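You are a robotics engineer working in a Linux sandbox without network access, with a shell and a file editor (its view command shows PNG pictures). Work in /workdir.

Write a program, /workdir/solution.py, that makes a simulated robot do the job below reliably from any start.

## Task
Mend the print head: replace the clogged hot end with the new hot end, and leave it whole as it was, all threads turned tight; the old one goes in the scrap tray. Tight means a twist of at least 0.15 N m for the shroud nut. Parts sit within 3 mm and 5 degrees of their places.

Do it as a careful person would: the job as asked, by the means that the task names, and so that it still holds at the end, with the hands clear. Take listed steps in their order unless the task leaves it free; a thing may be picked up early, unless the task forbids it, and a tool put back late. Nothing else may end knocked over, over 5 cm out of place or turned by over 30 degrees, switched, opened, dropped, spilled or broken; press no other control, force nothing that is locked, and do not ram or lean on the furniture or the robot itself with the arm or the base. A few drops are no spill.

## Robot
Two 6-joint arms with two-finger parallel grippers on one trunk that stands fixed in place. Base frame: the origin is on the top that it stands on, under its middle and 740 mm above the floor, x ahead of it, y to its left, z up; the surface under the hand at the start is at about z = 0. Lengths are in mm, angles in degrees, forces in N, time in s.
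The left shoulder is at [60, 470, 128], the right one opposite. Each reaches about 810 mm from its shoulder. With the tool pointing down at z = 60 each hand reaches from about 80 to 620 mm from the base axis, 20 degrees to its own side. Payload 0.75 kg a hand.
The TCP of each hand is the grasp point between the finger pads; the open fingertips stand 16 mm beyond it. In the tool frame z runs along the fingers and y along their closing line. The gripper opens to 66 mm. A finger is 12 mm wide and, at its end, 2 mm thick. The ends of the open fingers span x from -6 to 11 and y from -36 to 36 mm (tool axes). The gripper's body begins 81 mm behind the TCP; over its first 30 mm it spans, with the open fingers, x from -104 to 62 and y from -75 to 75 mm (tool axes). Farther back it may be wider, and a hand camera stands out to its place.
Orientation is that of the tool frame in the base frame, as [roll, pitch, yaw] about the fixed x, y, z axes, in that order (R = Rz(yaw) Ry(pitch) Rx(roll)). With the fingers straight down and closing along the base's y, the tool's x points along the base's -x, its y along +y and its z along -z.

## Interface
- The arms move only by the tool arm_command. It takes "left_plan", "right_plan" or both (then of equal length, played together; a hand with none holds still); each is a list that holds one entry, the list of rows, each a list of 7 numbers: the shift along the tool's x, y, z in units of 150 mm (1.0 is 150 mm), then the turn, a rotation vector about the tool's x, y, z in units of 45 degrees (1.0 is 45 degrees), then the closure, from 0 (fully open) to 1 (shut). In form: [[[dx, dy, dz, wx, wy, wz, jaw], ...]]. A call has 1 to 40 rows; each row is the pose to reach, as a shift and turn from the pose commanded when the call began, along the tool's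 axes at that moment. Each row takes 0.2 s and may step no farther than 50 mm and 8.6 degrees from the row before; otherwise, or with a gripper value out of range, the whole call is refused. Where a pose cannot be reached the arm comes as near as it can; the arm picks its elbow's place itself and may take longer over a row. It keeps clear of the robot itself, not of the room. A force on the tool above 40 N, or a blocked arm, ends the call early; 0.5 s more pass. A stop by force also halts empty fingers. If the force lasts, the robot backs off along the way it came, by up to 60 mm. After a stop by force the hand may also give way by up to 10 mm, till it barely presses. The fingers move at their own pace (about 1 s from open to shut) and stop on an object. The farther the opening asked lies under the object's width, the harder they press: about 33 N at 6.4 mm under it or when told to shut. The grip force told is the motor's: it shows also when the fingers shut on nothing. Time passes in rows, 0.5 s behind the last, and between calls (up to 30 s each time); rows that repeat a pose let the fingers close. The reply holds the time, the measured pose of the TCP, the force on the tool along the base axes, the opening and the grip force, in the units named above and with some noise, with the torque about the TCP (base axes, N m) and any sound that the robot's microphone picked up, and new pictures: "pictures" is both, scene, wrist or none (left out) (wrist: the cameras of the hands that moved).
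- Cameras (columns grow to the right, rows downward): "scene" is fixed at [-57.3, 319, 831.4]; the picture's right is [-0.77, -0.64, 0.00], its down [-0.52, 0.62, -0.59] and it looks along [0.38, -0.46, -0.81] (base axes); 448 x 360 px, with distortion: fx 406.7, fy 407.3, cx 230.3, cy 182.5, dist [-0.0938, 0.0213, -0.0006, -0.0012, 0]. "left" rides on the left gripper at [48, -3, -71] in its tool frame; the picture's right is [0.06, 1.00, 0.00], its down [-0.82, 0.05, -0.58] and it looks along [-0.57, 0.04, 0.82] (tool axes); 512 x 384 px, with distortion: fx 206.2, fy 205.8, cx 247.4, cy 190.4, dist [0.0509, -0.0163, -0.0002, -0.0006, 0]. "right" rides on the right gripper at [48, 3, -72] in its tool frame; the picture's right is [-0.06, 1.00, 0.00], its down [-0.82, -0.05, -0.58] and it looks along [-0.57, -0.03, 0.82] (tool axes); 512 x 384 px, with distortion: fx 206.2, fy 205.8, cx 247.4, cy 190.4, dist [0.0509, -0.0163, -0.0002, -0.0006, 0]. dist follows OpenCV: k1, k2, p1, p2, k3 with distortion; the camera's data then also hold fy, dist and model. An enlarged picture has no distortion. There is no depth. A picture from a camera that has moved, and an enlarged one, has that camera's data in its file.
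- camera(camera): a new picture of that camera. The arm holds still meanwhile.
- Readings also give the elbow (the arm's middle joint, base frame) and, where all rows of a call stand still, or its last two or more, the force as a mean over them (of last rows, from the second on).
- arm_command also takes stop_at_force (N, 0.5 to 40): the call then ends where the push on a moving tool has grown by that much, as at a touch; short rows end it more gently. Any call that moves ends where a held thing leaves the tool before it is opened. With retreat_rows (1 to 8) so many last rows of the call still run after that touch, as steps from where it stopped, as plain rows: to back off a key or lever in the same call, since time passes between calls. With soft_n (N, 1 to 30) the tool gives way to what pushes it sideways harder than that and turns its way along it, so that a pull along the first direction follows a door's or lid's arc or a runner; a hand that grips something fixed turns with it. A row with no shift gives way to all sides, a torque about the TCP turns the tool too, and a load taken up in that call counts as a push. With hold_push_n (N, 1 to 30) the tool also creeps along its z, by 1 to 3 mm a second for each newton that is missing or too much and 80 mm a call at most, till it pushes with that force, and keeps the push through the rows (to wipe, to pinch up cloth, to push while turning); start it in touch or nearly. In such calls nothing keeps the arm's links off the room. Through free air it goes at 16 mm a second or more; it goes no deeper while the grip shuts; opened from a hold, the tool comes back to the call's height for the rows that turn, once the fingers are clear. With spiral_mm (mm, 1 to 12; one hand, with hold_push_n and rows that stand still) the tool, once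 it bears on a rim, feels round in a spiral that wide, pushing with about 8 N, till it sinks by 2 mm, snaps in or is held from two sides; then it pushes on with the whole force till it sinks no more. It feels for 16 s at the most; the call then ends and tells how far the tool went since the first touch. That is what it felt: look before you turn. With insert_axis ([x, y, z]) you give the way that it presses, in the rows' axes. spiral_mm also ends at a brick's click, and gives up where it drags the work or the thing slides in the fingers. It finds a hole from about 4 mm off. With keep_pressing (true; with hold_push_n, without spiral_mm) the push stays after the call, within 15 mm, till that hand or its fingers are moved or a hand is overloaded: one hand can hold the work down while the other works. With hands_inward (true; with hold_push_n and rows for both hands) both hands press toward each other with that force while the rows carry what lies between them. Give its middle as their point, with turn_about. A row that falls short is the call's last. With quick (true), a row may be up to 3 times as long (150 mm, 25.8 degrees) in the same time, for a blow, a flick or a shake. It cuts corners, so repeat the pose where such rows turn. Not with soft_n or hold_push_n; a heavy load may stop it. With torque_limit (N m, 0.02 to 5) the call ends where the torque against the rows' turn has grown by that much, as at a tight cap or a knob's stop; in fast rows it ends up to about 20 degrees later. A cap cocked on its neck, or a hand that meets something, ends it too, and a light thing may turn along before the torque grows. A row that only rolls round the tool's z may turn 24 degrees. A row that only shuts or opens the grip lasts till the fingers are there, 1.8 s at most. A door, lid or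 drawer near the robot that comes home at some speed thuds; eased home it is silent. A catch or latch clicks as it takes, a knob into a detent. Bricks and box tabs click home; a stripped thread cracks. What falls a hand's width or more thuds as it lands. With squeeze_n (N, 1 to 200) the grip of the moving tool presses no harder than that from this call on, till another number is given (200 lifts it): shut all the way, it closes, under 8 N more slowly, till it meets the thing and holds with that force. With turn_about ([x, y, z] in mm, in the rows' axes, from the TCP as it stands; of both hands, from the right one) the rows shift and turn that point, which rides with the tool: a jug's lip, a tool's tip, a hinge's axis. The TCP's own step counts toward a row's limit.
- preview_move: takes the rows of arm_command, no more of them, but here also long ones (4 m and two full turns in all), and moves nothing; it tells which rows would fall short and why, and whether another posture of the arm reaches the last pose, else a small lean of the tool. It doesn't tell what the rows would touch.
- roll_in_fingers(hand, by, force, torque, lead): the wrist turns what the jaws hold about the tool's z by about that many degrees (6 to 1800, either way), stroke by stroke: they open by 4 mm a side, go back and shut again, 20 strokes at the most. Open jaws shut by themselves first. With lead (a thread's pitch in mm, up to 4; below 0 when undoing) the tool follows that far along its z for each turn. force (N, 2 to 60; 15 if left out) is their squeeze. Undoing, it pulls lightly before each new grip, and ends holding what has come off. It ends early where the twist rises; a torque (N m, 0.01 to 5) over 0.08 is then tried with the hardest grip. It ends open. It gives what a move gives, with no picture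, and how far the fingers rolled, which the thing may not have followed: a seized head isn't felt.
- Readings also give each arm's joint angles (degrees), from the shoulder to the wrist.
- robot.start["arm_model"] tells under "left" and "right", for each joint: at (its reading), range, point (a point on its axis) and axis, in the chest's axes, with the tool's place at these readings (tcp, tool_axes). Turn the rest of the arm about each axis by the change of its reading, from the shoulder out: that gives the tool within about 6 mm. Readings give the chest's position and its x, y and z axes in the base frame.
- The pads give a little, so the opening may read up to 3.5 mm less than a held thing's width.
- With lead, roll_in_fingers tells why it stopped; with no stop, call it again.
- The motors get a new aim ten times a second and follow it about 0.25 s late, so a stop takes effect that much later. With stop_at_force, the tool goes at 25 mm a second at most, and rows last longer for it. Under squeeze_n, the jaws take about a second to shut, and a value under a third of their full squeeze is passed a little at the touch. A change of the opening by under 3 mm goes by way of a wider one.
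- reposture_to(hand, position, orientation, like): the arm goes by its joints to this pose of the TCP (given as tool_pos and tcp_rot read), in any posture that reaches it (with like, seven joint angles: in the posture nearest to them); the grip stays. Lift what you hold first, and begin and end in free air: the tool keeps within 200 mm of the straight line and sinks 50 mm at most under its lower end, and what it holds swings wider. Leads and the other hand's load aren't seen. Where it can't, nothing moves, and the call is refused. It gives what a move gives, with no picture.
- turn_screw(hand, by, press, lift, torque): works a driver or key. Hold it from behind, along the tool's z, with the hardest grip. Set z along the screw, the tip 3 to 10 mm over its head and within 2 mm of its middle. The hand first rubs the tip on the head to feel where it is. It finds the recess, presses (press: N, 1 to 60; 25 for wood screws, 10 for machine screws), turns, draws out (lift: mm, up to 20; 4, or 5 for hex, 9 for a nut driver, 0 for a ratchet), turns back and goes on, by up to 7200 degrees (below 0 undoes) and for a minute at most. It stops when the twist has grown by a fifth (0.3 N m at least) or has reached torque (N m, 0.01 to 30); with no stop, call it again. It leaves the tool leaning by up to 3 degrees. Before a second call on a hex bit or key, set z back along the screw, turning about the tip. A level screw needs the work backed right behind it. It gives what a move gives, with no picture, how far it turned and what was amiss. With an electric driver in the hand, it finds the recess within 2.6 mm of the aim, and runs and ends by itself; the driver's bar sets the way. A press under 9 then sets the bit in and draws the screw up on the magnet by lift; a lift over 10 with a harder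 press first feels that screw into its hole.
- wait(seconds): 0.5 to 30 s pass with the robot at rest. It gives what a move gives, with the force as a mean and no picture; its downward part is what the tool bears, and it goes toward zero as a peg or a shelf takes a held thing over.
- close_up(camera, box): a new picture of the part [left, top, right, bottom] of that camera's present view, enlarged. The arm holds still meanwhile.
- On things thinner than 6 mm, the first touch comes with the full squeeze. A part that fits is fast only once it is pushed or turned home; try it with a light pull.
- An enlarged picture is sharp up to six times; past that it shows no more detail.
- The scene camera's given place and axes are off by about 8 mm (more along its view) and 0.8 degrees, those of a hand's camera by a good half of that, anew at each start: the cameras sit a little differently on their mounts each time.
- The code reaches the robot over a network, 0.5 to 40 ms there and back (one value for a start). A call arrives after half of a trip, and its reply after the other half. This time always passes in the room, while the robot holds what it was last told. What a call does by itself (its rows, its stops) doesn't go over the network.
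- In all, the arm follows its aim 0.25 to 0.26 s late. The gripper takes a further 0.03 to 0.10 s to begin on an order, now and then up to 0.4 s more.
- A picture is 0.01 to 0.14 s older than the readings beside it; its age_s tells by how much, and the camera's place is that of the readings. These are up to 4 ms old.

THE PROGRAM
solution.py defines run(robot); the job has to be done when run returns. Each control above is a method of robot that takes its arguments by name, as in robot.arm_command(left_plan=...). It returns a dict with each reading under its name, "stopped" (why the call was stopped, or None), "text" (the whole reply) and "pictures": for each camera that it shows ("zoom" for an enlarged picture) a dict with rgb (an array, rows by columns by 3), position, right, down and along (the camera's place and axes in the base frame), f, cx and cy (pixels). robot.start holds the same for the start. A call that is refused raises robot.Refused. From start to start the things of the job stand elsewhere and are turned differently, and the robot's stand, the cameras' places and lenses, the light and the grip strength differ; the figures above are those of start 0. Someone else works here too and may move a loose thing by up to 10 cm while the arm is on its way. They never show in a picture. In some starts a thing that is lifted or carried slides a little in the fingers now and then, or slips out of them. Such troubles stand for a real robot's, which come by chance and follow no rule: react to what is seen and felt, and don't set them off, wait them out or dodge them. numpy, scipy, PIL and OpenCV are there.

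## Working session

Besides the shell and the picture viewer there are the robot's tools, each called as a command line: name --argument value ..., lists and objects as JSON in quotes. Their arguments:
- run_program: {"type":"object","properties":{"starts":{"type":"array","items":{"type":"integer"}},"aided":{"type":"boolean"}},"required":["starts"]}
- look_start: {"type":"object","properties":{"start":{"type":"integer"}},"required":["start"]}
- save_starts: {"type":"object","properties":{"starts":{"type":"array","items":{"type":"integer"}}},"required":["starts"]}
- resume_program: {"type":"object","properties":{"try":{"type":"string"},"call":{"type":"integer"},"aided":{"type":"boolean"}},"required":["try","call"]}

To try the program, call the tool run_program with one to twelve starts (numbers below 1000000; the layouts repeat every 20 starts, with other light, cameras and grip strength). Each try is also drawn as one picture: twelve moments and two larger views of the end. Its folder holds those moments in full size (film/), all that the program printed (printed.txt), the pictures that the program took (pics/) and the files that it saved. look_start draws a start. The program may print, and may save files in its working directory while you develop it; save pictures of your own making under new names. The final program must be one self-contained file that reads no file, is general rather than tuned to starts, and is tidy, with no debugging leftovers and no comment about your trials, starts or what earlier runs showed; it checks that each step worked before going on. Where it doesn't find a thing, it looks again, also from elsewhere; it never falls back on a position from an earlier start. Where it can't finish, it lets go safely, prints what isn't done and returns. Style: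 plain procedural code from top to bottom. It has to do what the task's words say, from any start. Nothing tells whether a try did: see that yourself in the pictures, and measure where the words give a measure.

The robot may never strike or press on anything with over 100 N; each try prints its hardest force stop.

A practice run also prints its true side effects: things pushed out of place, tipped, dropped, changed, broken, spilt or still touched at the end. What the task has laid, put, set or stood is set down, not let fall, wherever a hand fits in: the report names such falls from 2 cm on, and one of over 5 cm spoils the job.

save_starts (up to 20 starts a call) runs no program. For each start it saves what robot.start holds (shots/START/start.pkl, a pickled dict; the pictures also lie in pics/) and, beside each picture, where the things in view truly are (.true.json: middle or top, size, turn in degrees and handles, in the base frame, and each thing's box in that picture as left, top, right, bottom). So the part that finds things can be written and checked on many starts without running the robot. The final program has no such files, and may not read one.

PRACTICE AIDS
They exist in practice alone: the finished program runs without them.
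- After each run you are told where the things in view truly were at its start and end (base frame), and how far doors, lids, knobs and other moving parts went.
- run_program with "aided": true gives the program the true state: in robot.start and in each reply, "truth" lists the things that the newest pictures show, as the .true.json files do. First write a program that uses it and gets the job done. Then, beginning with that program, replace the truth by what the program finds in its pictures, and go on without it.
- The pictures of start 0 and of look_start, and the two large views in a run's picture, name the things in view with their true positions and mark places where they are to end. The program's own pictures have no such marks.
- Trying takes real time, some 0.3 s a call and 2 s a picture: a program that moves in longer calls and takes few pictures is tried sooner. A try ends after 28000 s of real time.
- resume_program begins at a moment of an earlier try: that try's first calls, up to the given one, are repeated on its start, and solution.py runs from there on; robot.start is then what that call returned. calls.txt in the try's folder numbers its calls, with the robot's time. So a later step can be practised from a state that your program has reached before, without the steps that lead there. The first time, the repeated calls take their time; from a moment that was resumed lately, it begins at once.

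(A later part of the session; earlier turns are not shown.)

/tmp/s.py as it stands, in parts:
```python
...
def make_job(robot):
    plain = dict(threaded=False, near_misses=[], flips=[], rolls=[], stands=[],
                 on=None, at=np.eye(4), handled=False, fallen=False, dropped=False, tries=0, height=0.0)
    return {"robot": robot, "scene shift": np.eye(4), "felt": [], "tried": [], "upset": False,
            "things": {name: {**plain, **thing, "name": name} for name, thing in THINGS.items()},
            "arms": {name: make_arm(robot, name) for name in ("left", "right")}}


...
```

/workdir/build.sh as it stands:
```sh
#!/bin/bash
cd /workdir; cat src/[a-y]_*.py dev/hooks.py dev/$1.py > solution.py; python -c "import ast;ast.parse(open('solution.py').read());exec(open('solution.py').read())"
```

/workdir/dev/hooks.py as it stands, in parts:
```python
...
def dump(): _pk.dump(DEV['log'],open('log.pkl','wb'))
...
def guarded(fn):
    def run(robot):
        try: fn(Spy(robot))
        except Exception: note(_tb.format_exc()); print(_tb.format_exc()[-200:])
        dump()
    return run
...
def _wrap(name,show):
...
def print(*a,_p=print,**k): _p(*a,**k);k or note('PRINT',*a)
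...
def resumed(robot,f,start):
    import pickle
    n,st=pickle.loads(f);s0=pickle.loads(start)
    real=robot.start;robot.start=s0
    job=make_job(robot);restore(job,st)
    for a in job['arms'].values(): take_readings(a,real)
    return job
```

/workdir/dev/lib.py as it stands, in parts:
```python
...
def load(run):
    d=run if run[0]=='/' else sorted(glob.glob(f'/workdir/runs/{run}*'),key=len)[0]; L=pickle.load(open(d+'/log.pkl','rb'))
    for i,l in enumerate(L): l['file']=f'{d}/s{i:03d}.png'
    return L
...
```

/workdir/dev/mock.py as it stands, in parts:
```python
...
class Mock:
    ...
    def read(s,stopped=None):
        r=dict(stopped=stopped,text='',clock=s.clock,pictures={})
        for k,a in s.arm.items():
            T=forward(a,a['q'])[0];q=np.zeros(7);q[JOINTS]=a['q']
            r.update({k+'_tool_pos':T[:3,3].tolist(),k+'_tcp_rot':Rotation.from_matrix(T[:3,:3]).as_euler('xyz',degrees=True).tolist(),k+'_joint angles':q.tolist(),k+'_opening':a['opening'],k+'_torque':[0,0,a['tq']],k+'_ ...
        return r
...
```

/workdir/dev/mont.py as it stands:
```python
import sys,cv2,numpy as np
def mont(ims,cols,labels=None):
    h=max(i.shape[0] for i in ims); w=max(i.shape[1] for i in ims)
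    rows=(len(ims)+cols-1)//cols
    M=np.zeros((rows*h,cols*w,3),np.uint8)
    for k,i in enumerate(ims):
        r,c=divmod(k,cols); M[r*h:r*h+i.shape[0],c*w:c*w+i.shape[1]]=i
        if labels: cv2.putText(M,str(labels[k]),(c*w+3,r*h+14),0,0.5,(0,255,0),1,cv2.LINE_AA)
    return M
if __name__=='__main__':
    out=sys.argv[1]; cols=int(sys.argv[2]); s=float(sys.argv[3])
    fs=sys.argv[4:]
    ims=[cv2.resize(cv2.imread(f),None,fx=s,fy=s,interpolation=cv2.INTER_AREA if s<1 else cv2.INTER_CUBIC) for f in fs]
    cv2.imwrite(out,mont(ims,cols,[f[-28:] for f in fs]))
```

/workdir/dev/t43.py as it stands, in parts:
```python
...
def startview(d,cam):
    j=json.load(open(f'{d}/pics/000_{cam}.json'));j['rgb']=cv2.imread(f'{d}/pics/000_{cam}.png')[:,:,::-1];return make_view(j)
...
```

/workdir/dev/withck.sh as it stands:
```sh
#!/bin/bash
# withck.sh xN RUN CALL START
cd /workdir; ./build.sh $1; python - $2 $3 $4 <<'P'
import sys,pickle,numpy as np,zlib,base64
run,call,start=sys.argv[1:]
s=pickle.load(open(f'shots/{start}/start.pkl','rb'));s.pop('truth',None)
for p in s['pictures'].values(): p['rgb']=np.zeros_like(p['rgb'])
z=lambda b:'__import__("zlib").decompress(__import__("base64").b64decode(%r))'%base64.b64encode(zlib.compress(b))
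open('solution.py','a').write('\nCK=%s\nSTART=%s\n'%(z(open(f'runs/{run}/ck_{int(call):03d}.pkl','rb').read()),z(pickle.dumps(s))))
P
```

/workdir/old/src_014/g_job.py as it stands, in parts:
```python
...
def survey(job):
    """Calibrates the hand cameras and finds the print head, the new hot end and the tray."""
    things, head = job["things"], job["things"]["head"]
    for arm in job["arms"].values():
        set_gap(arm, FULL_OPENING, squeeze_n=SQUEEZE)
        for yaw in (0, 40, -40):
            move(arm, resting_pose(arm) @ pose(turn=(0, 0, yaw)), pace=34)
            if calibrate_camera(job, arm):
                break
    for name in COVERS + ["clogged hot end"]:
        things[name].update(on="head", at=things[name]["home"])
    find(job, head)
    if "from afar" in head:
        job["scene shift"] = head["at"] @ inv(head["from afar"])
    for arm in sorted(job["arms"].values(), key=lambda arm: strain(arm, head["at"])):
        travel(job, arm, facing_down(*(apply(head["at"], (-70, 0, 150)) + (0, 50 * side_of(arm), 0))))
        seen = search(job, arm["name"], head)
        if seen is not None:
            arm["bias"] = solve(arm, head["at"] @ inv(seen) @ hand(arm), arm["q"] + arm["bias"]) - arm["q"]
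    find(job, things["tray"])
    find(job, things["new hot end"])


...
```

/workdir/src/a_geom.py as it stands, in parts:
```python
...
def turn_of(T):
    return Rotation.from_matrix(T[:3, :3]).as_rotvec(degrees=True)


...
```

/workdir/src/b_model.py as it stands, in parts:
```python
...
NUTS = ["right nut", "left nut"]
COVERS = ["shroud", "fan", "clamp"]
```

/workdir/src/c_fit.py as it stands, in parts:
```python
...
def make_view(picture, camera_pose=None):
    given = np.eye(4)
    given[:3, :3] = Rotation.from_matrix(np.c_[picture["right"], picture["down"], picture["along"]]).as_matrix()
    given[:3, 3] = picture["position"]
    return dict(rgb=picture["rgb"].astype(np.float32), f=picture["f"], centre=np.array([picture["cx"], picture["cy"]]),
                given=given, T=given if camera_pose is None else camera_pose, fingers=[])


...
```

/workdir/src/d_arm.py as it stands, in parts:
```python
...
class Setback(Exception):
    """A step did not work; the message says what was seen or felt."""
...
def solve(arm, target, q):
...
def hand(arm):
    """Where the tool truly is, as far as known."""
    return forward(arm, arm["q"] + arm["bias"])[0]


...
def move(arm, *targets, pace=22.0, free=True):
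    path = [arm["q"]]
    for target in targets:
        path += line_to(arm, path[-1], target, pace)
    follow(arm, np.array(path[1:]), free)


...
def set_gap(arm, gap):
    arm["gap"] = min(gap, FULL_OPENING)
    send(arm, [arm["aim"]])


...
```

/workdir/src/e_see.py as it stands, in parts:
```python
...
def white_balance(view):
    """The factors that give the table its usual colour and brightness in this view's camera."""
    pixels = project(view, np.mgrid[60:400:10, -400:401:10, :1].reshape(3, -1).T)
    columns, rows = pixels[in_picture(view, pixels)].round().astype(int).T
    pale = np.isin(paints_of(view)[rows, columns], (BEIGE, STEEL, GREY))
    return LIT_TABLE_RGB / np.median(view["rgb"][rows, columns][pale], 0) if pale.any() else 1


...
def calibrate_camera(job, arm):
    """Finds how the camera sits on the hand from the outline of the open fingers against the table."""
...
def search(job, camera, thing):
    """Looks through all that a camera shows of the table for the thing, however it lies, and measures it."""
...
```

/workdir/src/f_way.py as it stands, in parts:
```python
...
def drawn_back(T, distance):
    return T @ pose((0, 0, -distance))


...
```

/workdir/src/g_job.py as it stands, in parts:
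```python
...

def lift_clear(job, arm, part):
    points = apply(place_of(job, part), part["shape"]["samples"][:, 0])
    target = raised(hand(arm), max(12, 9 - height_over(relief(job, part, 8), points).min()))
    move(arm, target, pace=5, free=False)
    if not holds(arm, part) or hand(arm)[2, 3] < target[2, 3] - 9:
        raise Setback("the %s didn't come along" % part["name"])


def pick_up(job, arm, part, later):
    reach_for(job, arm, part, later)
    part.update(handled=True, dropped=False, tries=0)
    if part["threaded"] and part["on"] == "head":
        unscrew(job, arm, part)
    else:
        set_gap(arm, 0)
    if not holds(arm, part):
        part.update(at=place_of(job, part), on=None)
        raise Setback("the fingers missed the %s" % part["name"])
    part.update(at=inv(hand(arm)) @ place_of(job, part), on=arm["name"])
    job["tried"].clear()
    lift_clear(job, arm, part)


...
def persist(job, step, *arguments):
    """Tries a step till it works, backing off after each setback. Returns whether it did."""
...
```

```bash
cd /workdir; python - <<'P'
import pickle
def sub(f,a,b):
    s=open(f).read(); assert s.count(a)==1,(f,a,s.count(a)); open(f,'w').write(s.replace(a,b))
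if 'def close_on' not in open('src/g_job.py').read():
    sub('src/g_job.py','''def lift_clear(job, arm, part):''','''def close_on(arm, part):
    """Shuts the fingers on a part, less deep each time while they catch something else along with it."""
    for _ in range(5):
        set_gap(arm, 0)
        if arm["opening"] < part["width"] + 1.2:
            return
        set_gap(arm, part["gap"])
        move(arm, drawn_back(hand(arm), 3), pace=3, free=False)
    raise Setback("something is between the fingers and the %s" % part["name"])


def lift_clear(job, arm, part):''')
    sub('src/g_job.py','''    else:
        set_gap(arm, 0)
    if not holds''','''    else:
        close_on(arm, part)
    if not holds''')
L=pickle.load(open('runs/040_start43/log.pkl','rb'));e=L[103];print(e['call'],e['job']['things']['clogged hot end']['on'])
pickle.dump((e['call'],e['job']),open('runs/040_start43/ck_%03d.pkl'%e['call'],'wb'))
P
dev/withck.sh x30 040_start43 305 43
```

```text
305 astray
```

resume_program --try "040_start43" --call 305 --aided true

```text
start 43: the program ran to its end; ended at 792 s after 57 calls; force stops 0; side effects: none; picture: runs/041_start43/film.png
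truly, at the start (base frame, mm): new hot end middle [354.0, 105.0, 11.0], turned -20.0 degrees; neck clamp middle [257.0, 60.0, 43.0], turned -90.0 degrees; cooling fan middle [229.0, 60.0, 46.0], turned -90.0 degrees; fan shroud middle [232.0, 60.0, 46.0], turned -90.0 degrees; shroud nut middle [257.0, 89.0, 62.0], turned -90.0 degrees; shroud nut middle [257.0, 31.0, 62.0], turned -90.0 degrees; clogged hot end middle [225.0, 60.0, 29.0], turned -90.0 degrees; scrap top [263.0, -162.0, 4.0], turned 163.0 degrees; scrap tray middle [263.0, -162.0, 12.0], turned 163.0 degrees; leaflet middle [516.0, -8.0, 133.0], turned -89.0 degrees
truly, at the end (base frame, mm): new hot end middle [354.0, 105.0, 11.0], turned -20.0 degrees; neck clamp middle [119.0, 238.0, 8.0], turned -90.0 degrees; cooling fan middle [105.0, 149.0, 5.0], turned -90.0 degrees; fan shroud middle [222.0, 268.0, 9.0], turned -90.0 degrees; shroud nut middle [165.0, 179.0, 7.0], turned 111.0 degrees; shroud nut middle [224.0, 178.0, 7.0], turned 154.0 degrees; clogged hot end middle [265.0, -158.0, 15.0], turned 84.0 degrees; scrap top [264.0, -164.0, 4.0], turned 163.0 degrees; scrap tray middle [264.0, -164.0, 12.0], turned 163.0 degrees
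Setback: something is in the fingers' way to the clogged hot end.
astray True True True tray True
```

```bash
cd /workdir; cat src/[a-y]_*.py > solution.py; d=$(ls -d runs/*_start43 | tail -1); echo $d; grep -v "(None)\| settle " $d/notes.txt | grep -v "move .*\] $" | cut -c1-170 | head -40
```

```text
runs/041_start43
[0 674s] CHECKPOINT bring clogged hot end tray
[2 678s] measure #0 clogged hot end(astray) 0.75 0.73 0.74 0.76 0.83 o0.92 -> [-0.1  0.3  1.3] [90.8 -0.3  0.1]
[4 681s] measure #1 clogged hot end(astray) 0.76 0.76 0.76 0.76 0.85 o0.92 -> [ 0.3 -0.4  0.1] [90.6 -0.3  0.1]
[7 686s] !! pick_up something is in the fingers' way to the clogged hot end
[7 686s] PRINT Setback: something is in the fingers' way to the clogged hot end.
[8 690s] move r [ 208.7 -185.   114.2] [-7.8  9.9 71.1] err [-0.2  2.  -0.8] F[1.0, 1.8, 0.5] T[-0.13, 0.07, 0.02] op 32.8 ff 0.0
[10 693s] measure #2 clogged hot end(astray) 0.79 0.91 o0.94 -> [-0.4  0.4  1. ] [89.9 -0.5  0.1]
[12 695s] measure #3 clogged hot end(astray) 0.79 0.92 o0.96 -> [ 0.5 -0.1  0.3] [90.2 -0.  -0. ]
[17 704s] move r [ 205.6 -193.2   71.1] [  8.1 -12.7  70.4] err [-0.4  0.8  0.2] F[0.4, 0.6, -1.6] T[0.0, 0.0, 0.05] op 21.1 ff 32.9
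[17 704s] pick_up === right clogged hot end on right [ 8.9  0.2 27.1] [174.7  -0.1 -42.4]
[19 709s] measure #4 clogged hot end(right) 0.83 o0.96 -> [-0.4  0.5 -0.1] [1.9 0.1 0.8]
[20 712s] move r [ 147.6 -110.1   39.1] [ 27.8 -15.6 112.1] err [ 0.3 -0.7 -2.1] F[-1.6, -0.9, -1.9] T[0.09, -0.08, -0.06] op 21.1 ff 33.0
[21 713s] move r [ 148.5 -106.6   28.4] [ 28.1 -16.8 111.9] err [1.3 2.8 4.3] F[-0.9, -2.7, 6.3] T[-0.05, -0.14, -0.01] op 21.0 ff 33.2
[24 716s] measure #5 clogged hot end(astray) 0.81 0.94 o0.96 -> [ 0.1  0.1 -0.3] [89.9 -0.8  1.3]
[24 716s] set_down === right clogged hot end on table [ 146.5 -102.    -0.1] [ -0.    0.  -64.1]
[26 720s] measure #6 clogged hot end(table) 0.76 0.76 0.76 0.76 0.96 o0.91 -> [-1.2 -0.1 -0.5] [90.4  0.2  0.3]
[28 722s] measure #7 clogged hot end(table) 0.77 0.77 0.77 0.77 0.96 o0.92 -> [0.1 0.  0.1] [90.7 -0.1  0.2]
[36 735s] move r [145.2 -97.6  34.8] [ -0.6  -0.1 115.8] err [ 0.2 -0.  -0.3] F[1.1, -1.0, -1.2] T[0.12, 0.03, -0.03] op 20.9 ff 32.9
[36 735s] pick_up === right clogged hot end on right [ 3.4  0.7 23.5] [179.8  -0.3   0.4]
[38 739s] measure #8 tray(table) 0.79 o0.93 -> [ 3.5 -0.  -0.2] [-0.1 -0.3 -1.1]
[40 742s] measure #9 clogged hot end(right) 0.75 0.75 0.75 0.75 o0.85 -> [-0.6  1.1 -0.2] [ 1.5 -0.8 -0.8]
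[41 744s] move r [ 259.  -159.6   39.4] [ 1.9  0.4 73. ] err [-0.5  1.4 -0.6] F[-0.7, 0.7, -2.1] T[0.11, -0.07, -0.02] op 20.9 ff 33.1
[42 746s] move r [ 260.1 -158.2   27.5] [ 2.1 -0.1 73. ] err [0.6 2.8 4.4] F[0.0, 1.2, 6.9] T[-0.32, 0.05, 0.0] op 20.9 ff 32.7
[45 750s] measure #10 clogged hot end(astray) 0.74 0.74 0.73 0.74 0.87 o0.92 -> [ 0.1  0.  -0.2] [90.2 -0.1  0.8]
[45 750s] set_down === right clogged hot end on tray [-0.3  3.   4.1] [  0.2   0.1 -89.5]
[45 750s] STEP True
[45 750s] CHECKPOINT check_tray 
[50 758s] measure #13 tray(table) 0.85 o0.97 -> [-0.3  0.1  0.5] [ 1.1 -0.5 -0. ]
[50 758s] find tray table [ 259.1 -164.3   -0.5] [  0.   -0.  -17.3]
[55 786s] measure #16 clogged hot end(tray) 0.63 0.63 0.48 0.63 0.75 o0.87 -> [ 0.1 -0.  -0.6] [92.  -0.6  0.2]
[55 786s] find clogged hot end tray [-1.5  3.5  4.3] [ -1.3   3.1 -89.6]
[55 786s] STEP True
[55 786s] CHECKPOINT withdraw 
[57 792s] STEP True
[57 792s] PRINT astray True True True tray True
```

```bash
cd /workdir; python - <<'P'
import pickle
L=pickle.load(open('runs/040_start43/log.pkl','rb'));e=L[105];print(e['call'])
pickle.dump((311,e['job']),open('runs/040_start43/ck_311.pkl','wb'))
P
cat > dev/x32.py <<'P'
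_wrap('set_gap',lambda r,arm,gap:'%s %s'%(gap,ft(arm)))
_rf=reach_for
def reach_for(*a,**k):
    if DEV.pop('skip',0): return
    _rf(*a,**k)
def run(robot):
    job=resumed(robot,CK,START);p=job['things']['clogged hot end'];a=job['arms']['right'];a['aim']=a['q']+a['sag'];DEV['skip']=1
    print(persist(job,bring,p,'tray'),p['on'],persist(job,withdraw))
run=guarded(run)
P
dev/withck.sh x32 040_start43 311 43
```

```text
309
```

resume_program --try "040_start43" --call 311 --aided true

```text
start 43: the program ran to its end; ended at 743 s after 32 calls; force stops 0; side effects: none; picture: runs/042_start43/film.png
truly, at the start (base frame, mm): new hot end middle [354.0, 105.0, 11.0], turned -20.0 degrees; neck clamp middle [257.0, 60.0, 43.0], turned -90.0 degrees; cooling fan middle [229.0, 60.0, 46.0], turned -90.0 degrees; fan shroud middle [232.0, 60.0, 46.0], turned -90.0 degrees; shroud nut middle [257.0, 89.0, 62.0], turned -90.0 degrees; shroud nut middle [257.0, 31.0, 62.0], turned -90.0 degrees; clogged hot end middle [225.0, 60.0, 29.0], turned -90.0 degrees; scrap top [263.0, -162.0, 4.0], turned 163.0 degrees; scrap tray middle [263.0, -162.0, 12.0], turned 163.0 degrees; leaflet middle [516.0, -8.0, 133.0], turned -89.0 degrees
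truly, at the end (base frame, mm): new hot end middle [354.0, 105.0, 11.0], turned -20.0 degrees; neck clamp middle [119.0, 238.0, 8.0], turned -90.0 degrees; cooling fan middle [105.0, 149.0, 5.0], turned -90.0 degrees; fan shroud middle [222.0, 268.0, 9.0], turned -90.0 degrees; shroud nut middle [165.0, 179.0, 7.0], turned 111.0 degrees; shroud nut middle [224.0, 178.0, 7.0], turned 154.0 degrees; clogged hot end middle [265.0, -161.0, 15.0], turned 82.0 degrees; scrap top [265.0, -167.0, 4.0], turned 160.0 degrees; scrap tray middle [265.0, -167.0, 12.0], turned 160.0 degrees
True tray True
```

```bash
cd /workdir; cat src/[a-y]_*.py > solution.py; d=$(ls -d runs/*_start43 | tail -1); echo $d; grep -v "(None)\| settle " $d/notes.txt | grep -v "move .*\] $" | cut -c1-150 | head -28
```

```text
runs/042_start43
[0 685s] CHECKPOINT bring clogged hot end tray
[1 691s] set_gap 0 F[-0.2, -0.8, -1.6] T[0.11, -0.07, 0.03] op 23.6 ff 33.2
[2 692s] set_gap 33 F[-0.2, -0.3, -0.6] T[0.01, 0.05, -0.04] op 32.7 ff 0.2
[3 693s] move r [ 208.2 -186.7   39.9] [-8.4 10.7 70.2] err [0.3 0.9 0.2] F[1.4, 2.5, 0.7] T[-0.11, 0.03, -0.02] op 32.7 ff 0.1
[4 694s] set_gap 0 F[0.8, 0.8, 1.2] T[0.08, -0.01, 0.07] op 21.0 ff 33.1
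[5 697s] move r [ 206.8 -187.1   68.7] [-8.5 10.7 70.7] err [-1.4 -0.4 -1.3] F[1.2, 1.4, -1.2] T[-0.11, 0.03, 0.03] op 21.0 ff 33.3
[5 697s] pick_up === right clogged hot end on right [ 3.2  0.1 29.5] [179.3   0.4   0.2]
[7 701s] measure #0 clogged hot end(right) 0.77 0.77 0.8 o0.92 -> [-0.6  0.5  0.3] [ 2.3 -0.3 -1.6]
[8 703s] move r [159.  -88.1  41. ] [ 1.1  1.1 72.7] err [-1.8 -0.5 -1.1] F[0.2, -1.4, -1.9] T[0.14, -0.08, 0.04] op 21.0 ff 32.7
[9 705s] move r [160.  -85.8  28.7] [ 1.6  0.6 72.5] err [-0.8  1.7  3.6] F[-0.8, 0.8, 7.2] T[-0.32, 0.06, -0.06] op 21.0 ff 32.8
[10 706s] set_gap 33 F[0.9, 2.0, 1.1] T[-0.14, 0.05, -0.04] op 33.0 ff 0.1
[12 708s] measure #1 clogged hot end(astray) 0.77 0.77 0.77 0.77 0.98 o0.93 -> [ 0.1  0.1 -0.2] [90.2  0.6  0.8]
[12 708s] set_down === right clogged hot end on table [159.3 -88.3  -0.7] [  -0.     0.  -108.5]
[14 711s] measure #2 clogged hot end(table) 0.79 0.97 o0.90 -> [-0.   0.1  0.1] [90.3  0.2 -0.1]
[16 713s] measure #3 clogged hot end(table) 0.8 0.96 o0.91 -> [-0.1 -0.1  0.3] [90.3  0.1 -0. ]
[20 719s] set_gap 0 F[-1.0, -2.3, -0.4] T[0.12, -0.07, 0.04] op 21.0 ff 32.8
[21 721s] move r [158.6 -85.7  36.2] [-0.7 -0.2 72. ] err [-0.3  0.5 -0.5] F[0.9, 1.6, -1.7] T[0.0, 0.01, -0.02] op 21.0 ff 33.0
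[21 721s] pick_up === right clogged hot end on right [ 1.7 -0.9 25. ] [179.6   0.7   0. ]
[23 725s] measure #4 tray(table) 0.84 o0.90 -> [ 5.4 -2.8 -0.3] [-0.1 -0.3 -3.8]
[25 728s] measure #5 clogged hot end(right) 0.74 0.74 0.5 0.58 o0.87 -> [ 0.4 -0.5 -0. ] [ 1.  -1.  -0.7]
[26 730s] move r [ 258.3 -164.7   40.7] [ 1.4 -0.2 71. ] err [-2.   0.4 -0.6] F[-0.1, -0.9, -1.3] T[0.06, -0.04, 0.01] op 21.0 ff 33.6
[27 732s] move r [ 259.  -163.3   28.5] [ 1.5 -0.7 70.8] err [-1.3  1.8  4.3] F[-1.0, -1.8, 9.2] T[-0.27, 0.04, -0.01] op 20.9 ff 32.8
[28 734s] set_gap 33 F[0.6, -0.1, 1.5] T[-0.11, 0.04, 0.01] op 32.9 ff 0.1
[30 736s] measure #6 clogged hot end(astray) 0.74 0.74 0.73 0.44 0.85 o0.91 -> [-0.  -0.3  0.1] [90.2  0.5  0.5]
[30 736s] set_down === right clogged hot end on tray [-2.2  1.4  4.4] [  0.3   0.2 -89.3]
[30 736s] STEP True
[30 736s] CHECKPOINT withdraw 
[32 743s] STEP True
```

```bash
cd /workdir; cat src/[a-y]_*.py > solution.py; python -c "import solution"; awk 'length>120' solution.py; cp solution.py old/solution_043.py; rm -rf old/src_043; cp -r src old/src_043; md5sum solution.py; wc -l solution.py; grep -n "open(\|truth\|pickle\|imwrite\|DEV\|DROP\|print(" solution.py; python -m pyflakes solution.py 2>&1 | head -3
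```

```text
269fd813769da187d80f9216f1675c73  solution.py
1538 solution.py
1454:            print("Setback: %s." % setback)
1538:    print("Not done: %s." % "; ".join(undone) if undone else "The print head is mended.")
python3.13: No module named pyflakes
```

run_program --starts '[303,304,305,306,307,308,309,310,311,312]' --aided false

```text
start 303: the program ran to its end; ended at 1015 s after 526 calls; force stops 0; side effects: none; picture: runs/043_start303/film.png
truly, at the start (base frame, mm): new hot end middle [354.0, 105.0, 11.0], turned -20.0 degrees; neck clamp middle [257.0, 60.0, 43.0], turned -90.0 degrees; cooling fan middle [229.0, 60.0, 46.0], turned -90.0 degrees; fan shroud middle [232.0, 60.0, 46.0], turned -90.0 degrees; shroud nut middle [257.0, 89.0, 62.0], turned -90.0 degrees; shroud nut middle [257.0, 31.0, 62.0], turned -90.0 degrees; clogged hot end middle [225.0, 60.0, 29.0], turned -90.0 degrees; scrap top [263.0, -162.0, 4.0], turned 163.0 degrees; leaflet middle [516.0, -8.0, 133.0], turned -89.0 degrees; scrap tray middle [263.0, -162.0, 12.0], turned 163.0 degrees
truly, at the end (base frame, mm): new hot end middle [225.0, 60.0, 29.0], turned -90.0 degrees; neck clamp middle [257.0, 60.0, 43.0], turned -90.0 degrees; cooling fan middle [229.0, 60.0, 46.0], turned -90.0 degrees; fan shroud middle [233.0, 60.0, 46.0], turned -90.0 degrees; shroud nut middle [257.0, 89.0, 62.0], turned 1.0 degrees; shroud nut middle [257.0, 31.0, 62.0], turned 118.0 degrees; clogged hot end middle [264.0, -157.0, 15.0], turned 164.0 degrees; scrap top [263.0, -162.0, 4.0], turned 163.0 degrees; scrap tray middle [263.0, -162.0, 12.0], turned 163.0 degrees
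Setback: the right nut lies elsewhere now.
The print head is mended.

start 304: the program ran to its end; ended at 1004 s after 561 calls; force stops 0; side effects: none; picture: runs/043_start304/film.png
truly, at the start (base frame, mm): new hot end middle [388.0, 203.0, 11.0], turned -59.0 degrees; neck clamp middle [357.0, 60.0, 43.0], turned -90.0 degrees; cooling fan middle [329.0, 60.0, 46.0], turned -90.0 degrees; fan shroud middle [332.0, 60.0, 46.0], turned -90.0 degrees; shroud nut middle [357.0, 89.0, 62.0], turned -90.0 degrees; shroud nut middle [357.0, 31.0, 62.0], turned -90.0 degrees; clogged hot end middle [325.0, 60.0, 29.0], turned -90.0 degrees; scrap top [341.0, -176.0, 4.0], turned -107.0 degrees; scrap tray middle [341.0, -176.0, 12.0], turned -107.0 degrees; leaflet middle [608.0, -16.0, 133.0], turned -90.0 degrees
truly, at the end (base frame, mm): new hot end middle [325.0, 60.0, 29.0], turned -90.0 degrees; neck clamp middle [357.0, 60.0, 43.0], turned -90.0 degrees; cooling fan middle [329.0, 60.0, 46.0], turned -90.0 degrees; fan shroud middle [333.0, 59.0, 46.0], turned -90.0 degrees; shroud nut middle [357.0, 89.0, 62.0], turned -10.0 degrees; shroud nut middle [357.0, 31.0, 62.0], turned 80.0 degrees; clogged hot end middle [338.0, -173.0, 15.0], turned -107.0 degrees; scrap top [341.0, -176.0, 4.0], turned -107.0 degrees; scrap tray middle [341.0, -176.0, 12.0], turned -107.0 degrees
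Setback: the left nut lies elsewhere now.
The print head is mended.

start 305: the program ran to its end; ended at 996 s after 526 calls; force stops 0; side effects: none; picture: runs/043_start305/film.png
truly, at the start (base frame, mm): new hot end middle [195.0, -86.0, 11.0], turned -82.0 degrees; neck clamp middle [207.0, 60.0, 43.0], turned -90.0 degrees; cooling fan middle [179.0, 60.0, 46.0], turned -90.0 degrees; fan shroud middle [182.0, 60.0, 46.0], turned -90.0 degrees; shroud nut middle [207.0, 89.0, 62.0], turned -90.0 degrees; shroud nut middle [207.0, 31.0, 62.0], turned -90.0 degrees; clogged hot end middle [175.0, 60.0, 29.0], turned -90.0 degrees; scrap top [30.0, -167.0, 4.0], turned 147.0 degrees; leaflet middle [400.0, 5.0, 133.0], turned -94.0 degrees; scrap tray middle [30.0, -167.0, 12.0], turned 147.0 degrees
truly, at the end (base frame, mm): new hot end middle [175.0, 60.0, 29.0], turned -90.0 degrees; neck clamp middle [207.0, 60.0, 43.0], turned -90.0 degrees; cooling fan middle [179.0, 60.0, 46.0], turned -90.0 degrees; fan shroud middle [183.0, 60.0, 46.0], turned -90.0 degrees; shroud nut middle [207.0, 89.0, 62.0], turned -9.0 degrees; shroud nut middle [207.0, 31.0, 62.0], turned 166.0 degrees; clogged hot end middle [27.0, -168.0, 15.0], turned -33.0 degrees; scrap top [30.0, -166.0, 4.0], turned 147.0 degrees; scrap tray middle [30.0, -166.0, 12.0], turned 147.0 degrees; leaflet middle [400.0, 5.0, 133.0], turned -94.0 degrees
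Setback: the new hot end lies elsewhere now.
The print head is mended.

start 306: the program ran to its end; ended at 1118 s after 577 calls; force stops 0; side effects: none; picture: runs/043_start306/film.png
truly, at the start (base frame, mm): new hot end middle [329.0, -60.0, 11.0], turned -54.0 degrees; neck clamp middle [257.0, 60.0, 43.0], turned -90.0 degrees; cooling fan middle [229.0, 60.0, 46.0], turned -90.0 degrees; fan shroud middle [232.0, 60.0, 46.0], turned -90.0 degrees; shroud nut middle [257.0, 89.0, 62.0], turned -90.0 degrees; shroud nut middle [257.0, 31.0, 62.0], turned -90.0 degrees; clogged hot end middle [225.0, 60.0, 29.0], turned -90.0 degrees; scrap top [278.0, -233.0, 4.0], turned 153.0 degrees; scrap tray middle [278.0, -233.0, 12.0], turned 153.0 degrees; leaflet middle [511.0, 24.0, 133.0], turned -89.0 degrees
truly, at the end (base frame, mm): new hot end middle [225.0, 60.0, 29.0], turned -90.0 degrees; neck clamp middle [257.0, 60.0, 43.0], turned -90.0 degrees; cooling fan middle [229.0, 60.0, 46.0], turned -90.0 degrees; fan shroud middle [233.0, 60.0, 46.0], turned -90.0 degrees; shroud nut middle [257.0, 89.0, 62.0], turned -47.0 degrees; shroud nut middle [257.0, 31.0, 62.0], turned 163.0 degrees; clogged hot end middle [277.0, -236.0, 15.0], turned -27.0 degrees; scrap top [279.0, -232.0, 4.0], turned 153.0 degrees; scrap tray middle [279.0, -232.0, 12.0], turned 153.0 degrees
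Setback: stopped in row 15 (left hand): the held thing left the tool; the commanded pose is now the measured one.
Setback: the fan lies elsewhere now.
The print head is mended.

start 307: the program ran to its end; ended at 1023 s after 569 calls; force stops 0; side effects: none; picture: runs/043_start307/film.png
truly, at the start (base frame, mm): new hot end middle [184.0, -41.0, 11.0], turned 132.0 degrees; neck clamp middle [357.0, 60.0, 43.0], turned -90.0 degrees; cooling fan middle [329.0, 60.0, 46.0], turned -90.0 degrees; fan shroud middle [332.0, 60.0, 46.0], turned -90.0 degrees; shroud nut middle [357.0, 89.0, 62.0], turned -90.0 degrees; shroud nut middle [357.0, 31.0, 62.0], turned -90.0 degrees; clogged hot end middle [325.0, 60.0, 29.0], turned -90.0 degrees; scrap top [262.0, -231.0, 4.0], turned -78.0 degrees; scrap tray middle [262.0, -231.0, 12.0], turned -78.0 degrees; leaflet middle [580.0, 44.0, 133.0], turned -95.0 degrees
truly, at the end (base frame, mm): new hot end middle [325.0, 60.0, 29.0], turned -90.0 degrees; neck clamp middle [357.0, 60.0, 43.0], turned -90.0 degrees; cooling fan middle [329.0, 60.0, 46.0], turned -90.0 degrees; fan shroud middle [333.0, 60.0, 46.0], turned -90.0 degrees; shroud nut middle [357.0, 89.0, 62.0], turned 1.0 degrees; shroud nut middle [357.0, 31.0, 62.0], turned -177.0 degrees; clogged hot end middle [259.0, -231.0, 15.0], turned -77.0 degrees; scrap top [263.0, -231.0, 4.0], turned -78.0 degrees; scrap tray middle [263.0, -231.0, 12.0], turned -78.0 degrees
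Setback: the clamp isn't where it was.
The print head is mended.

start 308: the program ran to its end; ended at 989 s after 536 calls; force stops 0; side effects: none; picture: runs/043_start308/film.png
truly, at the start (base frame, mm): new hot end middle [279.0, -74.0, 11.0], turned -66.0 degrees; neck clamp middle [307.0, 60.0, 43.0], turned -90.0 degrees; cooling fan middle [279.0, 60.0, 46.0], turned -90.0 degrees; fan shroud middle [282.0, 60.0, 46.0], turned -90.0 degrees; shroud nut middle [307.0, 89.0, 62.0], turned -90.0 degrees; shroud nut middle [307.0, 31.0, 62.0], turned -90.0 degrees; clogged hot end middle [275.0, 60.0, 29.0], turned -90.0 degrees; scrap top [324.0, -219.0, 4.0], turned -91.0 degrees; leaflet middle [544.0, 155.0, 133.0], turned -95.0 degrees; scrap tray middle [324.0, -219.0, 12.0], turned -91.0 degrees
truly, at the end (base frame, mm): new hot end middle [275.0, 60.0, 29.0], turned -90.0 degrees; neck clamp middle [307.0, 60.0, 43.0], turned -90.0 degrees; cooling fan middle [279.0, 60.0, 46.0], turned -90.0 degrees; fan shroud middle [282.0, 60.0, 46.0], turned -90.0 degrees; shroud nut middle [307.0, 89.0, 62.0], turned 89.0 degrees; shroud nut middle [307.0, 31.0, 62.0], turned 172.0 degrees; clogged hot end middle [319.0, -218.0, 15.0], turned -91.0 degrees; scrap top [325.0, -218.0, 4.0], turned -91.0 degrees; scrap tray middle [325.0, -218.0, 12.0], turned -91.0 degrees; leaflet middle [544.0, 155.0, 133.0], turned -95.0 degrees
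The print head is mended.

start 309: the program ran to its end; ended at 1003 s after 544 calls; force stops 0; side effects: none; picture: runs/043_start309/film.png
truly, at the start (base frame, mm): new hot end middle [294.0, -63.0, 11.0], turned 96.0 degrees; neck clamp middle [307.0, 60.0, 43.0], turned -90.0 degrees; cooling fan middle [279.0, 60.0, 46.0], turned -90.0 degrees; fan shroud middle [282.0, 60.0, 46.0], turned -90.0 degrees; shroud nut middle [307.0, 89.0, 62.0], turned -90.0 degrees; shroud nut middle [307.0, 31.0, 62.0], turned -90.0 degrees; clogged hot end middle [275.0, 60.0, 29.0], turned -90.0 degrees; scrap top [226.0, -215.0, 4.0], turned -116.0 degrees; scrap tray middle [226.0, -215.0, 12.0], turned -116.0 degrees; leaflet middle [581.0, -48.0, 133.0], turned -91.0 degrees
truly, at the end (base frame, mm): new hot end middle [275.0, 60.0, 29.0], turned -90.0 degrees; neck clamp middle [307.0, 60.0, 43.0], turned -90.0 degrees; cooling fan middle [279.0, 60.0, 46.0], turned -90.0 degrees; fan shroud middle [283.0, 60.0, 46.0], turned -90.0 degrees; shroud nut middle [307.0, 89.0, 62.0], turned -37.0 degrees; shroud nut middle [307.0, 31.0, 62.0], turned 163.0 degrees; clogged hot end middle [223.0, -212.0, 15.0], turned -115.0 degrees; scrap top [227.0, -214.0, 4.0], turned -116.0 degrees; scrap tray middle [227.0, -214.0, 12.0], turned -116.0 degrees
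The print head is mended.

start 310: the program ran to its end; ended at 454 s after 182 calls; force stops 0; side effects: none; picture: runs/043_start310/film.png
truly, at the start (base frame, mm): new hot end middle [419.0, 156.0, 11.0], turned -5.0 degrees; neck clamp middle [307.0, 60.0, 43.0], turned -90.0 degrees; cooling fan middle [279.0, 60.0, 46.0], turned -90.0 degrees; fan shroud middle [282.0, 60.0, 46.0], turned -90.0 degrees; shroud nut middle [307.0, 89.0, 62.0], turned -90.0 degrees; shroud nut middle [307.0, 31.0, 62.0], turned -90.0 degrees; clogged hot end middle [275.0, 60.0, 29.0], turned -90.0 degrees; scrap top [317.0, -275.0, 4.0], turned -127.0 degrees; leaflet middle [584.0, 1.0, 133.0], turned -91.0 degrees; scrap tray middle [317.0, -275.0, 12.0], turned -127.0 degrees
truly, at the end (base frame, mm): new hot end middle [419.0, 156.0, 11.0], turned -5.0 degrees; neck clamp middle [307.0, 60.0, 43.0], turned -90.0 degrees; cooling fan middle [279.0, 60.0, 46.0], turned -90.0 degrees; fan shroud middle [282.0, 60.0, 46.0], turned -90.0 degrees; shroud nut middle [307.0, 89.0, 62.0], turned -90.0 degrees; shroud nut middle [307.0, 31.0, 62.0], turned -90.0 degrees; clogged hot end middle [275.0, 60.0, 29.0], turned -90.0 degrees; scrap top [317.0, -275.0, 4.0], turned -127.0 degrees; scrap tray middle [317.0, -275.0, 12.0], turned -127.0 degrees
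Setback: the tray is nowhere to be seen.
Setback: the head is nowhere to be seen.
Setback: the head is nowhere to be seen.
Setback: the head is nowhere to be seen.
Not done: find the print head, the tray and the new hot end; take off the right nut; take off the left nut; take off the shroud; take off the fan; take off the clamp; put the clogged hot end in the tray; fit the new hot end; fit the clamp; fit the fan; fit the shroud; tighten the left nut; tighten the right nut; check the tray.

start 311: the program ran to its end; ended at 1060 s after 575 calls; force stops 0; side effects: none; picture: runs/043_start311/film.png
truly, at the start (base frame, mm): new hot end middle [381.0, -15.0, 11.0], turned -19.0 degrees; neck clamp middle [307.0, 60.0, 43.0], turned -90.0 degrees; cooling fan middle [279.0, 60.0, 46.0], turned -90.0 degrees; fan shroud middle [282.0, 60.0, 46.0], turned -90.0 degrees; shroud nut middle [307.0, 89.0, 62.0], turned -90.0 degrees; shroud nut middle [307.0, 31.0, 62.0], turned -90.0 degrees; clogged hot end middle [275.0, 60.0, 29.0], turned -90.0 degrees; scrap top [356.0, -286.0, 4.0], turned -103.0 degrees; leaflet middle [527.0, 73.0, 133.0], turned -92.0 degrees; scrap tray middle [356.0, -286.0, 12.0], turned -103.0 degrees
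truly, at the end (base frame, mm): new hot end middle [275.0, 60.0, 29.0], turned -90.0 degrees; neck clamp middle [307.0, 60.0, 43.0], turned -90.0 degrees; cooling fan middle [279.0, 60.0, 46.0], turned -90.0 degrees; fan shroud middle [282.0, 59.0, 46.0], turned -90.0 degrees; shroud nut middle [307.0, 89.0, 62.0], turned 6.0 degrees; shroud nut middle [307.0, 31.0, 62.0], turned 168.0 degrees; clogged hot end middle [350.0, -283.0, 15.0], turned -103.0 degrees; scrap top [357.0, -285.0, 4.0], turned -103.0 degrees; scrap tray middle [357.0, -285.0, 12.0], turned -103.0 degrees; leaflet middle [527.0, 73.0, 133.0], turned -92.0 degrees
The print head is mended.

start 312: the program ran to its end; ended at 954 s after 507 calls; force stops 0; side effects: none; picture: runs/043_start312/film.png
truly, at the start (base frame, mm): new hot end middle [289.0, -122.0, 11.0], turned 87.0 degrees; neck clamp middle [357.0, 10.0, 43.0], turned -90.0 degrees; cooling fan middle [329.0, 10.0, 46.0], turned -90.0 degrees; fan shroud middle [332.0, 10.0, 46.0], turned -90.0 degrees; shroud nut middle [357.0, 39.0, 62.0], turned -90.0 degrees; shroud nut middle [357.0, -19.0, 62.0], turned -90.0 degrees; clogged hot end middle [325.0, 10.0, 29.0], turned -90.0 degrees; scrap top [352.0, -297.0, 4.0], turned -91.0 degrees; leaflet middle [576.0, 39.0, 133.0], turned -101.0 degrees; scrap tray middle [352.0, -297.0, 12.0], turned -91.0 degrees
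truly, at the end (base frame, mm): new hot end middle [325.0, 11.0, 29.0], turned -90.0 degrees; neck clamp middle [357.0, 10.0, 43.0], turned -90.0 degrees; cooling fan middle [329.0, 10.0, 46.0], turned -90.0 degrees; fan shroud middle [333.0, 10.0, 46.0], turned -90.0 degrees; shroud nut middle [357.0, 39.0, 62.0], turned 142.0 degrees; shroud nut middle [357.0, -19.0, 62.0], turned -110.0 degrees; clogged hot end middle [347.0, -295.0, 15.0], turned -92.0 degrees; scrap top [353.0, -296.0, 4.0], turned -91.0 degrees; scrap tray middle [353.0, -296.0, 12.0], turned -91.0 degrees
The print head is mended.
```

```bash
cd /workdir/dev; cat > pm.py <<'P'
import glob,cv2,numpy as np,sys
run,a,b=sys.argv[1],int(sys.argv[2]),int(sys.argv[3])
fs=[f for f in sorted(glob.glob(f'/workdir/runs/{run}/pics/*.png')) if a<=int(f.split('/')[-1].split('_')[0])<=b][:40]
ims=[]
for f in fs:
    im=cv2.resize(cv2.imread(f),(200,150),interpolation=cv2.INTER_AREA);cv2.putText(im,f.split('/')[-1][:-4],(2,12),0,0.4,(0,0,255),1);ims.append(im)
ims+=[ims[0]*0]*(-len(ims)%8)
cv2.imwrite('/workdir/dev/m1.png',np.vstack([np.hstack(ims[i:i+8]) for i in range(0,len(ims),8)]))
P
python pm.py 043_start310 0 52; python -c "
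from t43 import *
for c in('left','right','scene'): print(c,white_balance(startview('../runs/043_start310',c)))"
```

```text
left [0.9  0.92 0.92]
right [1.04 1.06 1.07]
scene [1.1  1.09 1.08]
```

View /workdir/dev/m1.png

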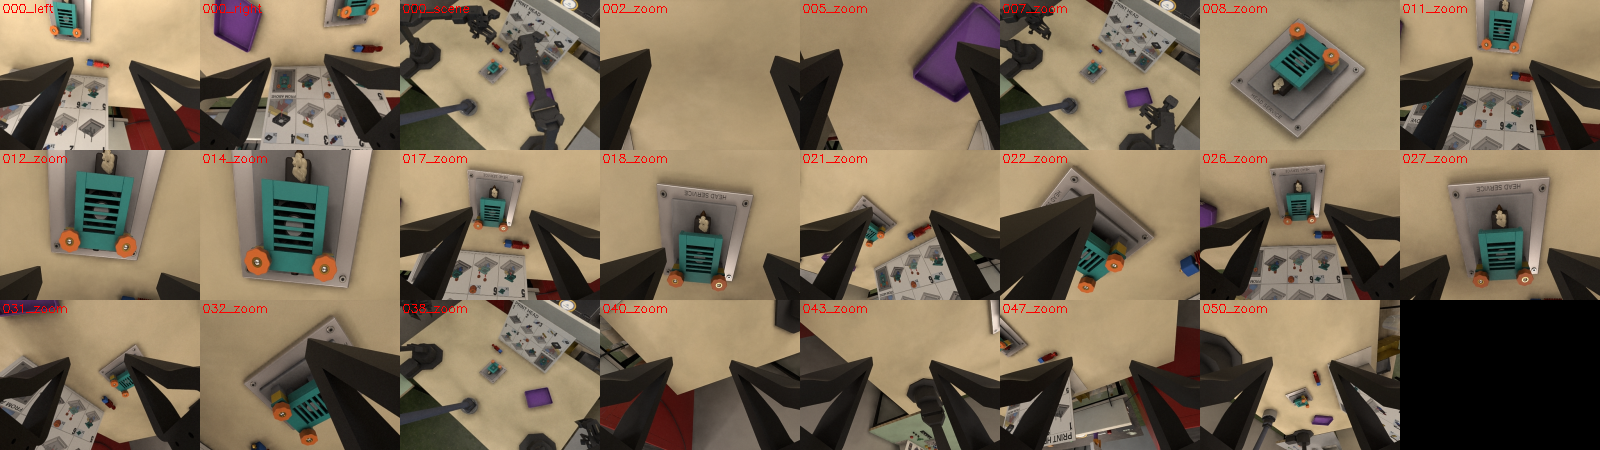

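save_starts --starts '[310]'

```text
shots/310: start.pkl, pics/000_scene.true.json, pics/000_right.true.json, pics/000_left.true.json
```

```bash
cd /workdir/dev; cat > t52.py <<'P'
# replay the survey's searches of an unlogged run from its pictures
import lib,json
from lib import *
def pic(d,n):
    j=json.load(open(f'{d}/pics/{n:03d}_zoom.json'));j['rgb']=cv2.imread(f'{d}/pics/{n:03d}_zoom.png')[:,:,::-1];return j
class Fake:
    def __init__(s,d,start): s.d=d;s.start=pickle.load(open(f'../shots/{start}/start.pkl','rb'))
    def close_up(s,**k): s.n+=1;return dict(pictures=dict(zoom=pic(s.d,s.n-1)))
def goto(job,cam,n):
    r=job['robot'];r.n=n
    if cam!='scene':
        a=job['arms'][cam];a['q']=solve(a,make_view(pic(r.d,n))['given']@inv(a.setdefault('m0',a['mount'].copy())),a['q'])
def p6(T): return None if T is None else '%s %s'%(T[:3,3].round(1),turn_of(T).round(1))
if __name__=='__main__':
    job=make_job(Fake('../runs/043_start310',310));th=job['things'];head=th['head']
    for cam,n in(('left',2),('right',5)): goto(job,cam,n);a=job['arms'][cam];print(calibrate_camera(job,a),p6(inv(a['m0'])@a['mount']))
    for name in NUTS+COVERS+['clogged hot end']: th[name].update(on='head',at=th[name]['home'])
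    _m=lib.measure
    def m(job,view,thing,guess,slack): r=_m(job,view,thing,guess,slack);print('    ',p6(guess),'->',p6(r[0]),round(r[1],2));return r
    lib.measure=m
    for cam,n in(('scene',7),('left',11),('left',17),('left',21),('right',26),('right',31)):
        goto(job,cam,n);s,sh=search(job,cam,head);print(cam,n,p6(s),round(sh,2))
        if n<12: head['at']=s
        if n==11: head['on']='table'
P
python t52.py
```

```text
True [-5.7 -0.4  2.8] [-0.1  0.1  0.1]
True [-0.4  4.6 -3.4] [-0.2  0.1  0.3]
     [312.   63.3   0. ] [0. 0. 0.] -> [309.5  61.1   7. ] [0.2 0.3 0.5] 0.89
     [284.4  36.    0. ] [  0.   0. -90.] -> None 0.0
     [284.5  89.7   0. ] [ 0.  0. 90.] -> None 0.0
scene 7 [309.5  61.1   7. ] [0.2 0.3 0.5] 0.89
     [311.4  65.    0. ] [0.  0.  0.5] -> [311.1  66.   -1. ] [ 1.2 -0.6 -2.2] 0.97
left 11 [311.1  66.   -1. ] [ 1.2 -0.6 -2.2] 0.97
     [309.4  62.3   0. ] [ 0.   0.  -2.2] -> [311.6  62.5  -0.4] [ 1.  -0.8 -2.5] 0.91
left 17 [311.6  62.5  -0.4] [ 1.  -0.8 -2.5] 0.91
     [304.3  66.2   0. ] [ 0.   0.  -2.2] -> [305.2  63.4  -4.4] [ 1.3 -0.4 -2.5] 0.94
left 21 [305.2  63.4  -4.4] [ 1.3 -0.4 -2.5] 0.94
     [296.1  59.7   0. ] [ 0.   0.  -2.2] -> [297.2  62.9  -3.8] [0.8 2.8 0.2] 0.9
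     [269.8  32.9   0. ] [ -0.   -0.  -92.2] -> None 0.0
right 26 [297.2  62.9  -3.8] [0.8 2.8 0.2] 0.9
     [269.   39.7   0. ] [  -0.    -0.  -107.2] -> None 0.0
     [276.8  93.1   0. ] [ 0.   0.  87.8] -> None 0.0
     [297.6  72.9   0. ] [ 0.   0.  12.8] -> [297.3  64.6   1.8] [ 1.5  2.5 -0.8] 0.92
right 31 [297.3  64.6   1.8] [ 1.5  2.5 -0.8] 0.92
```

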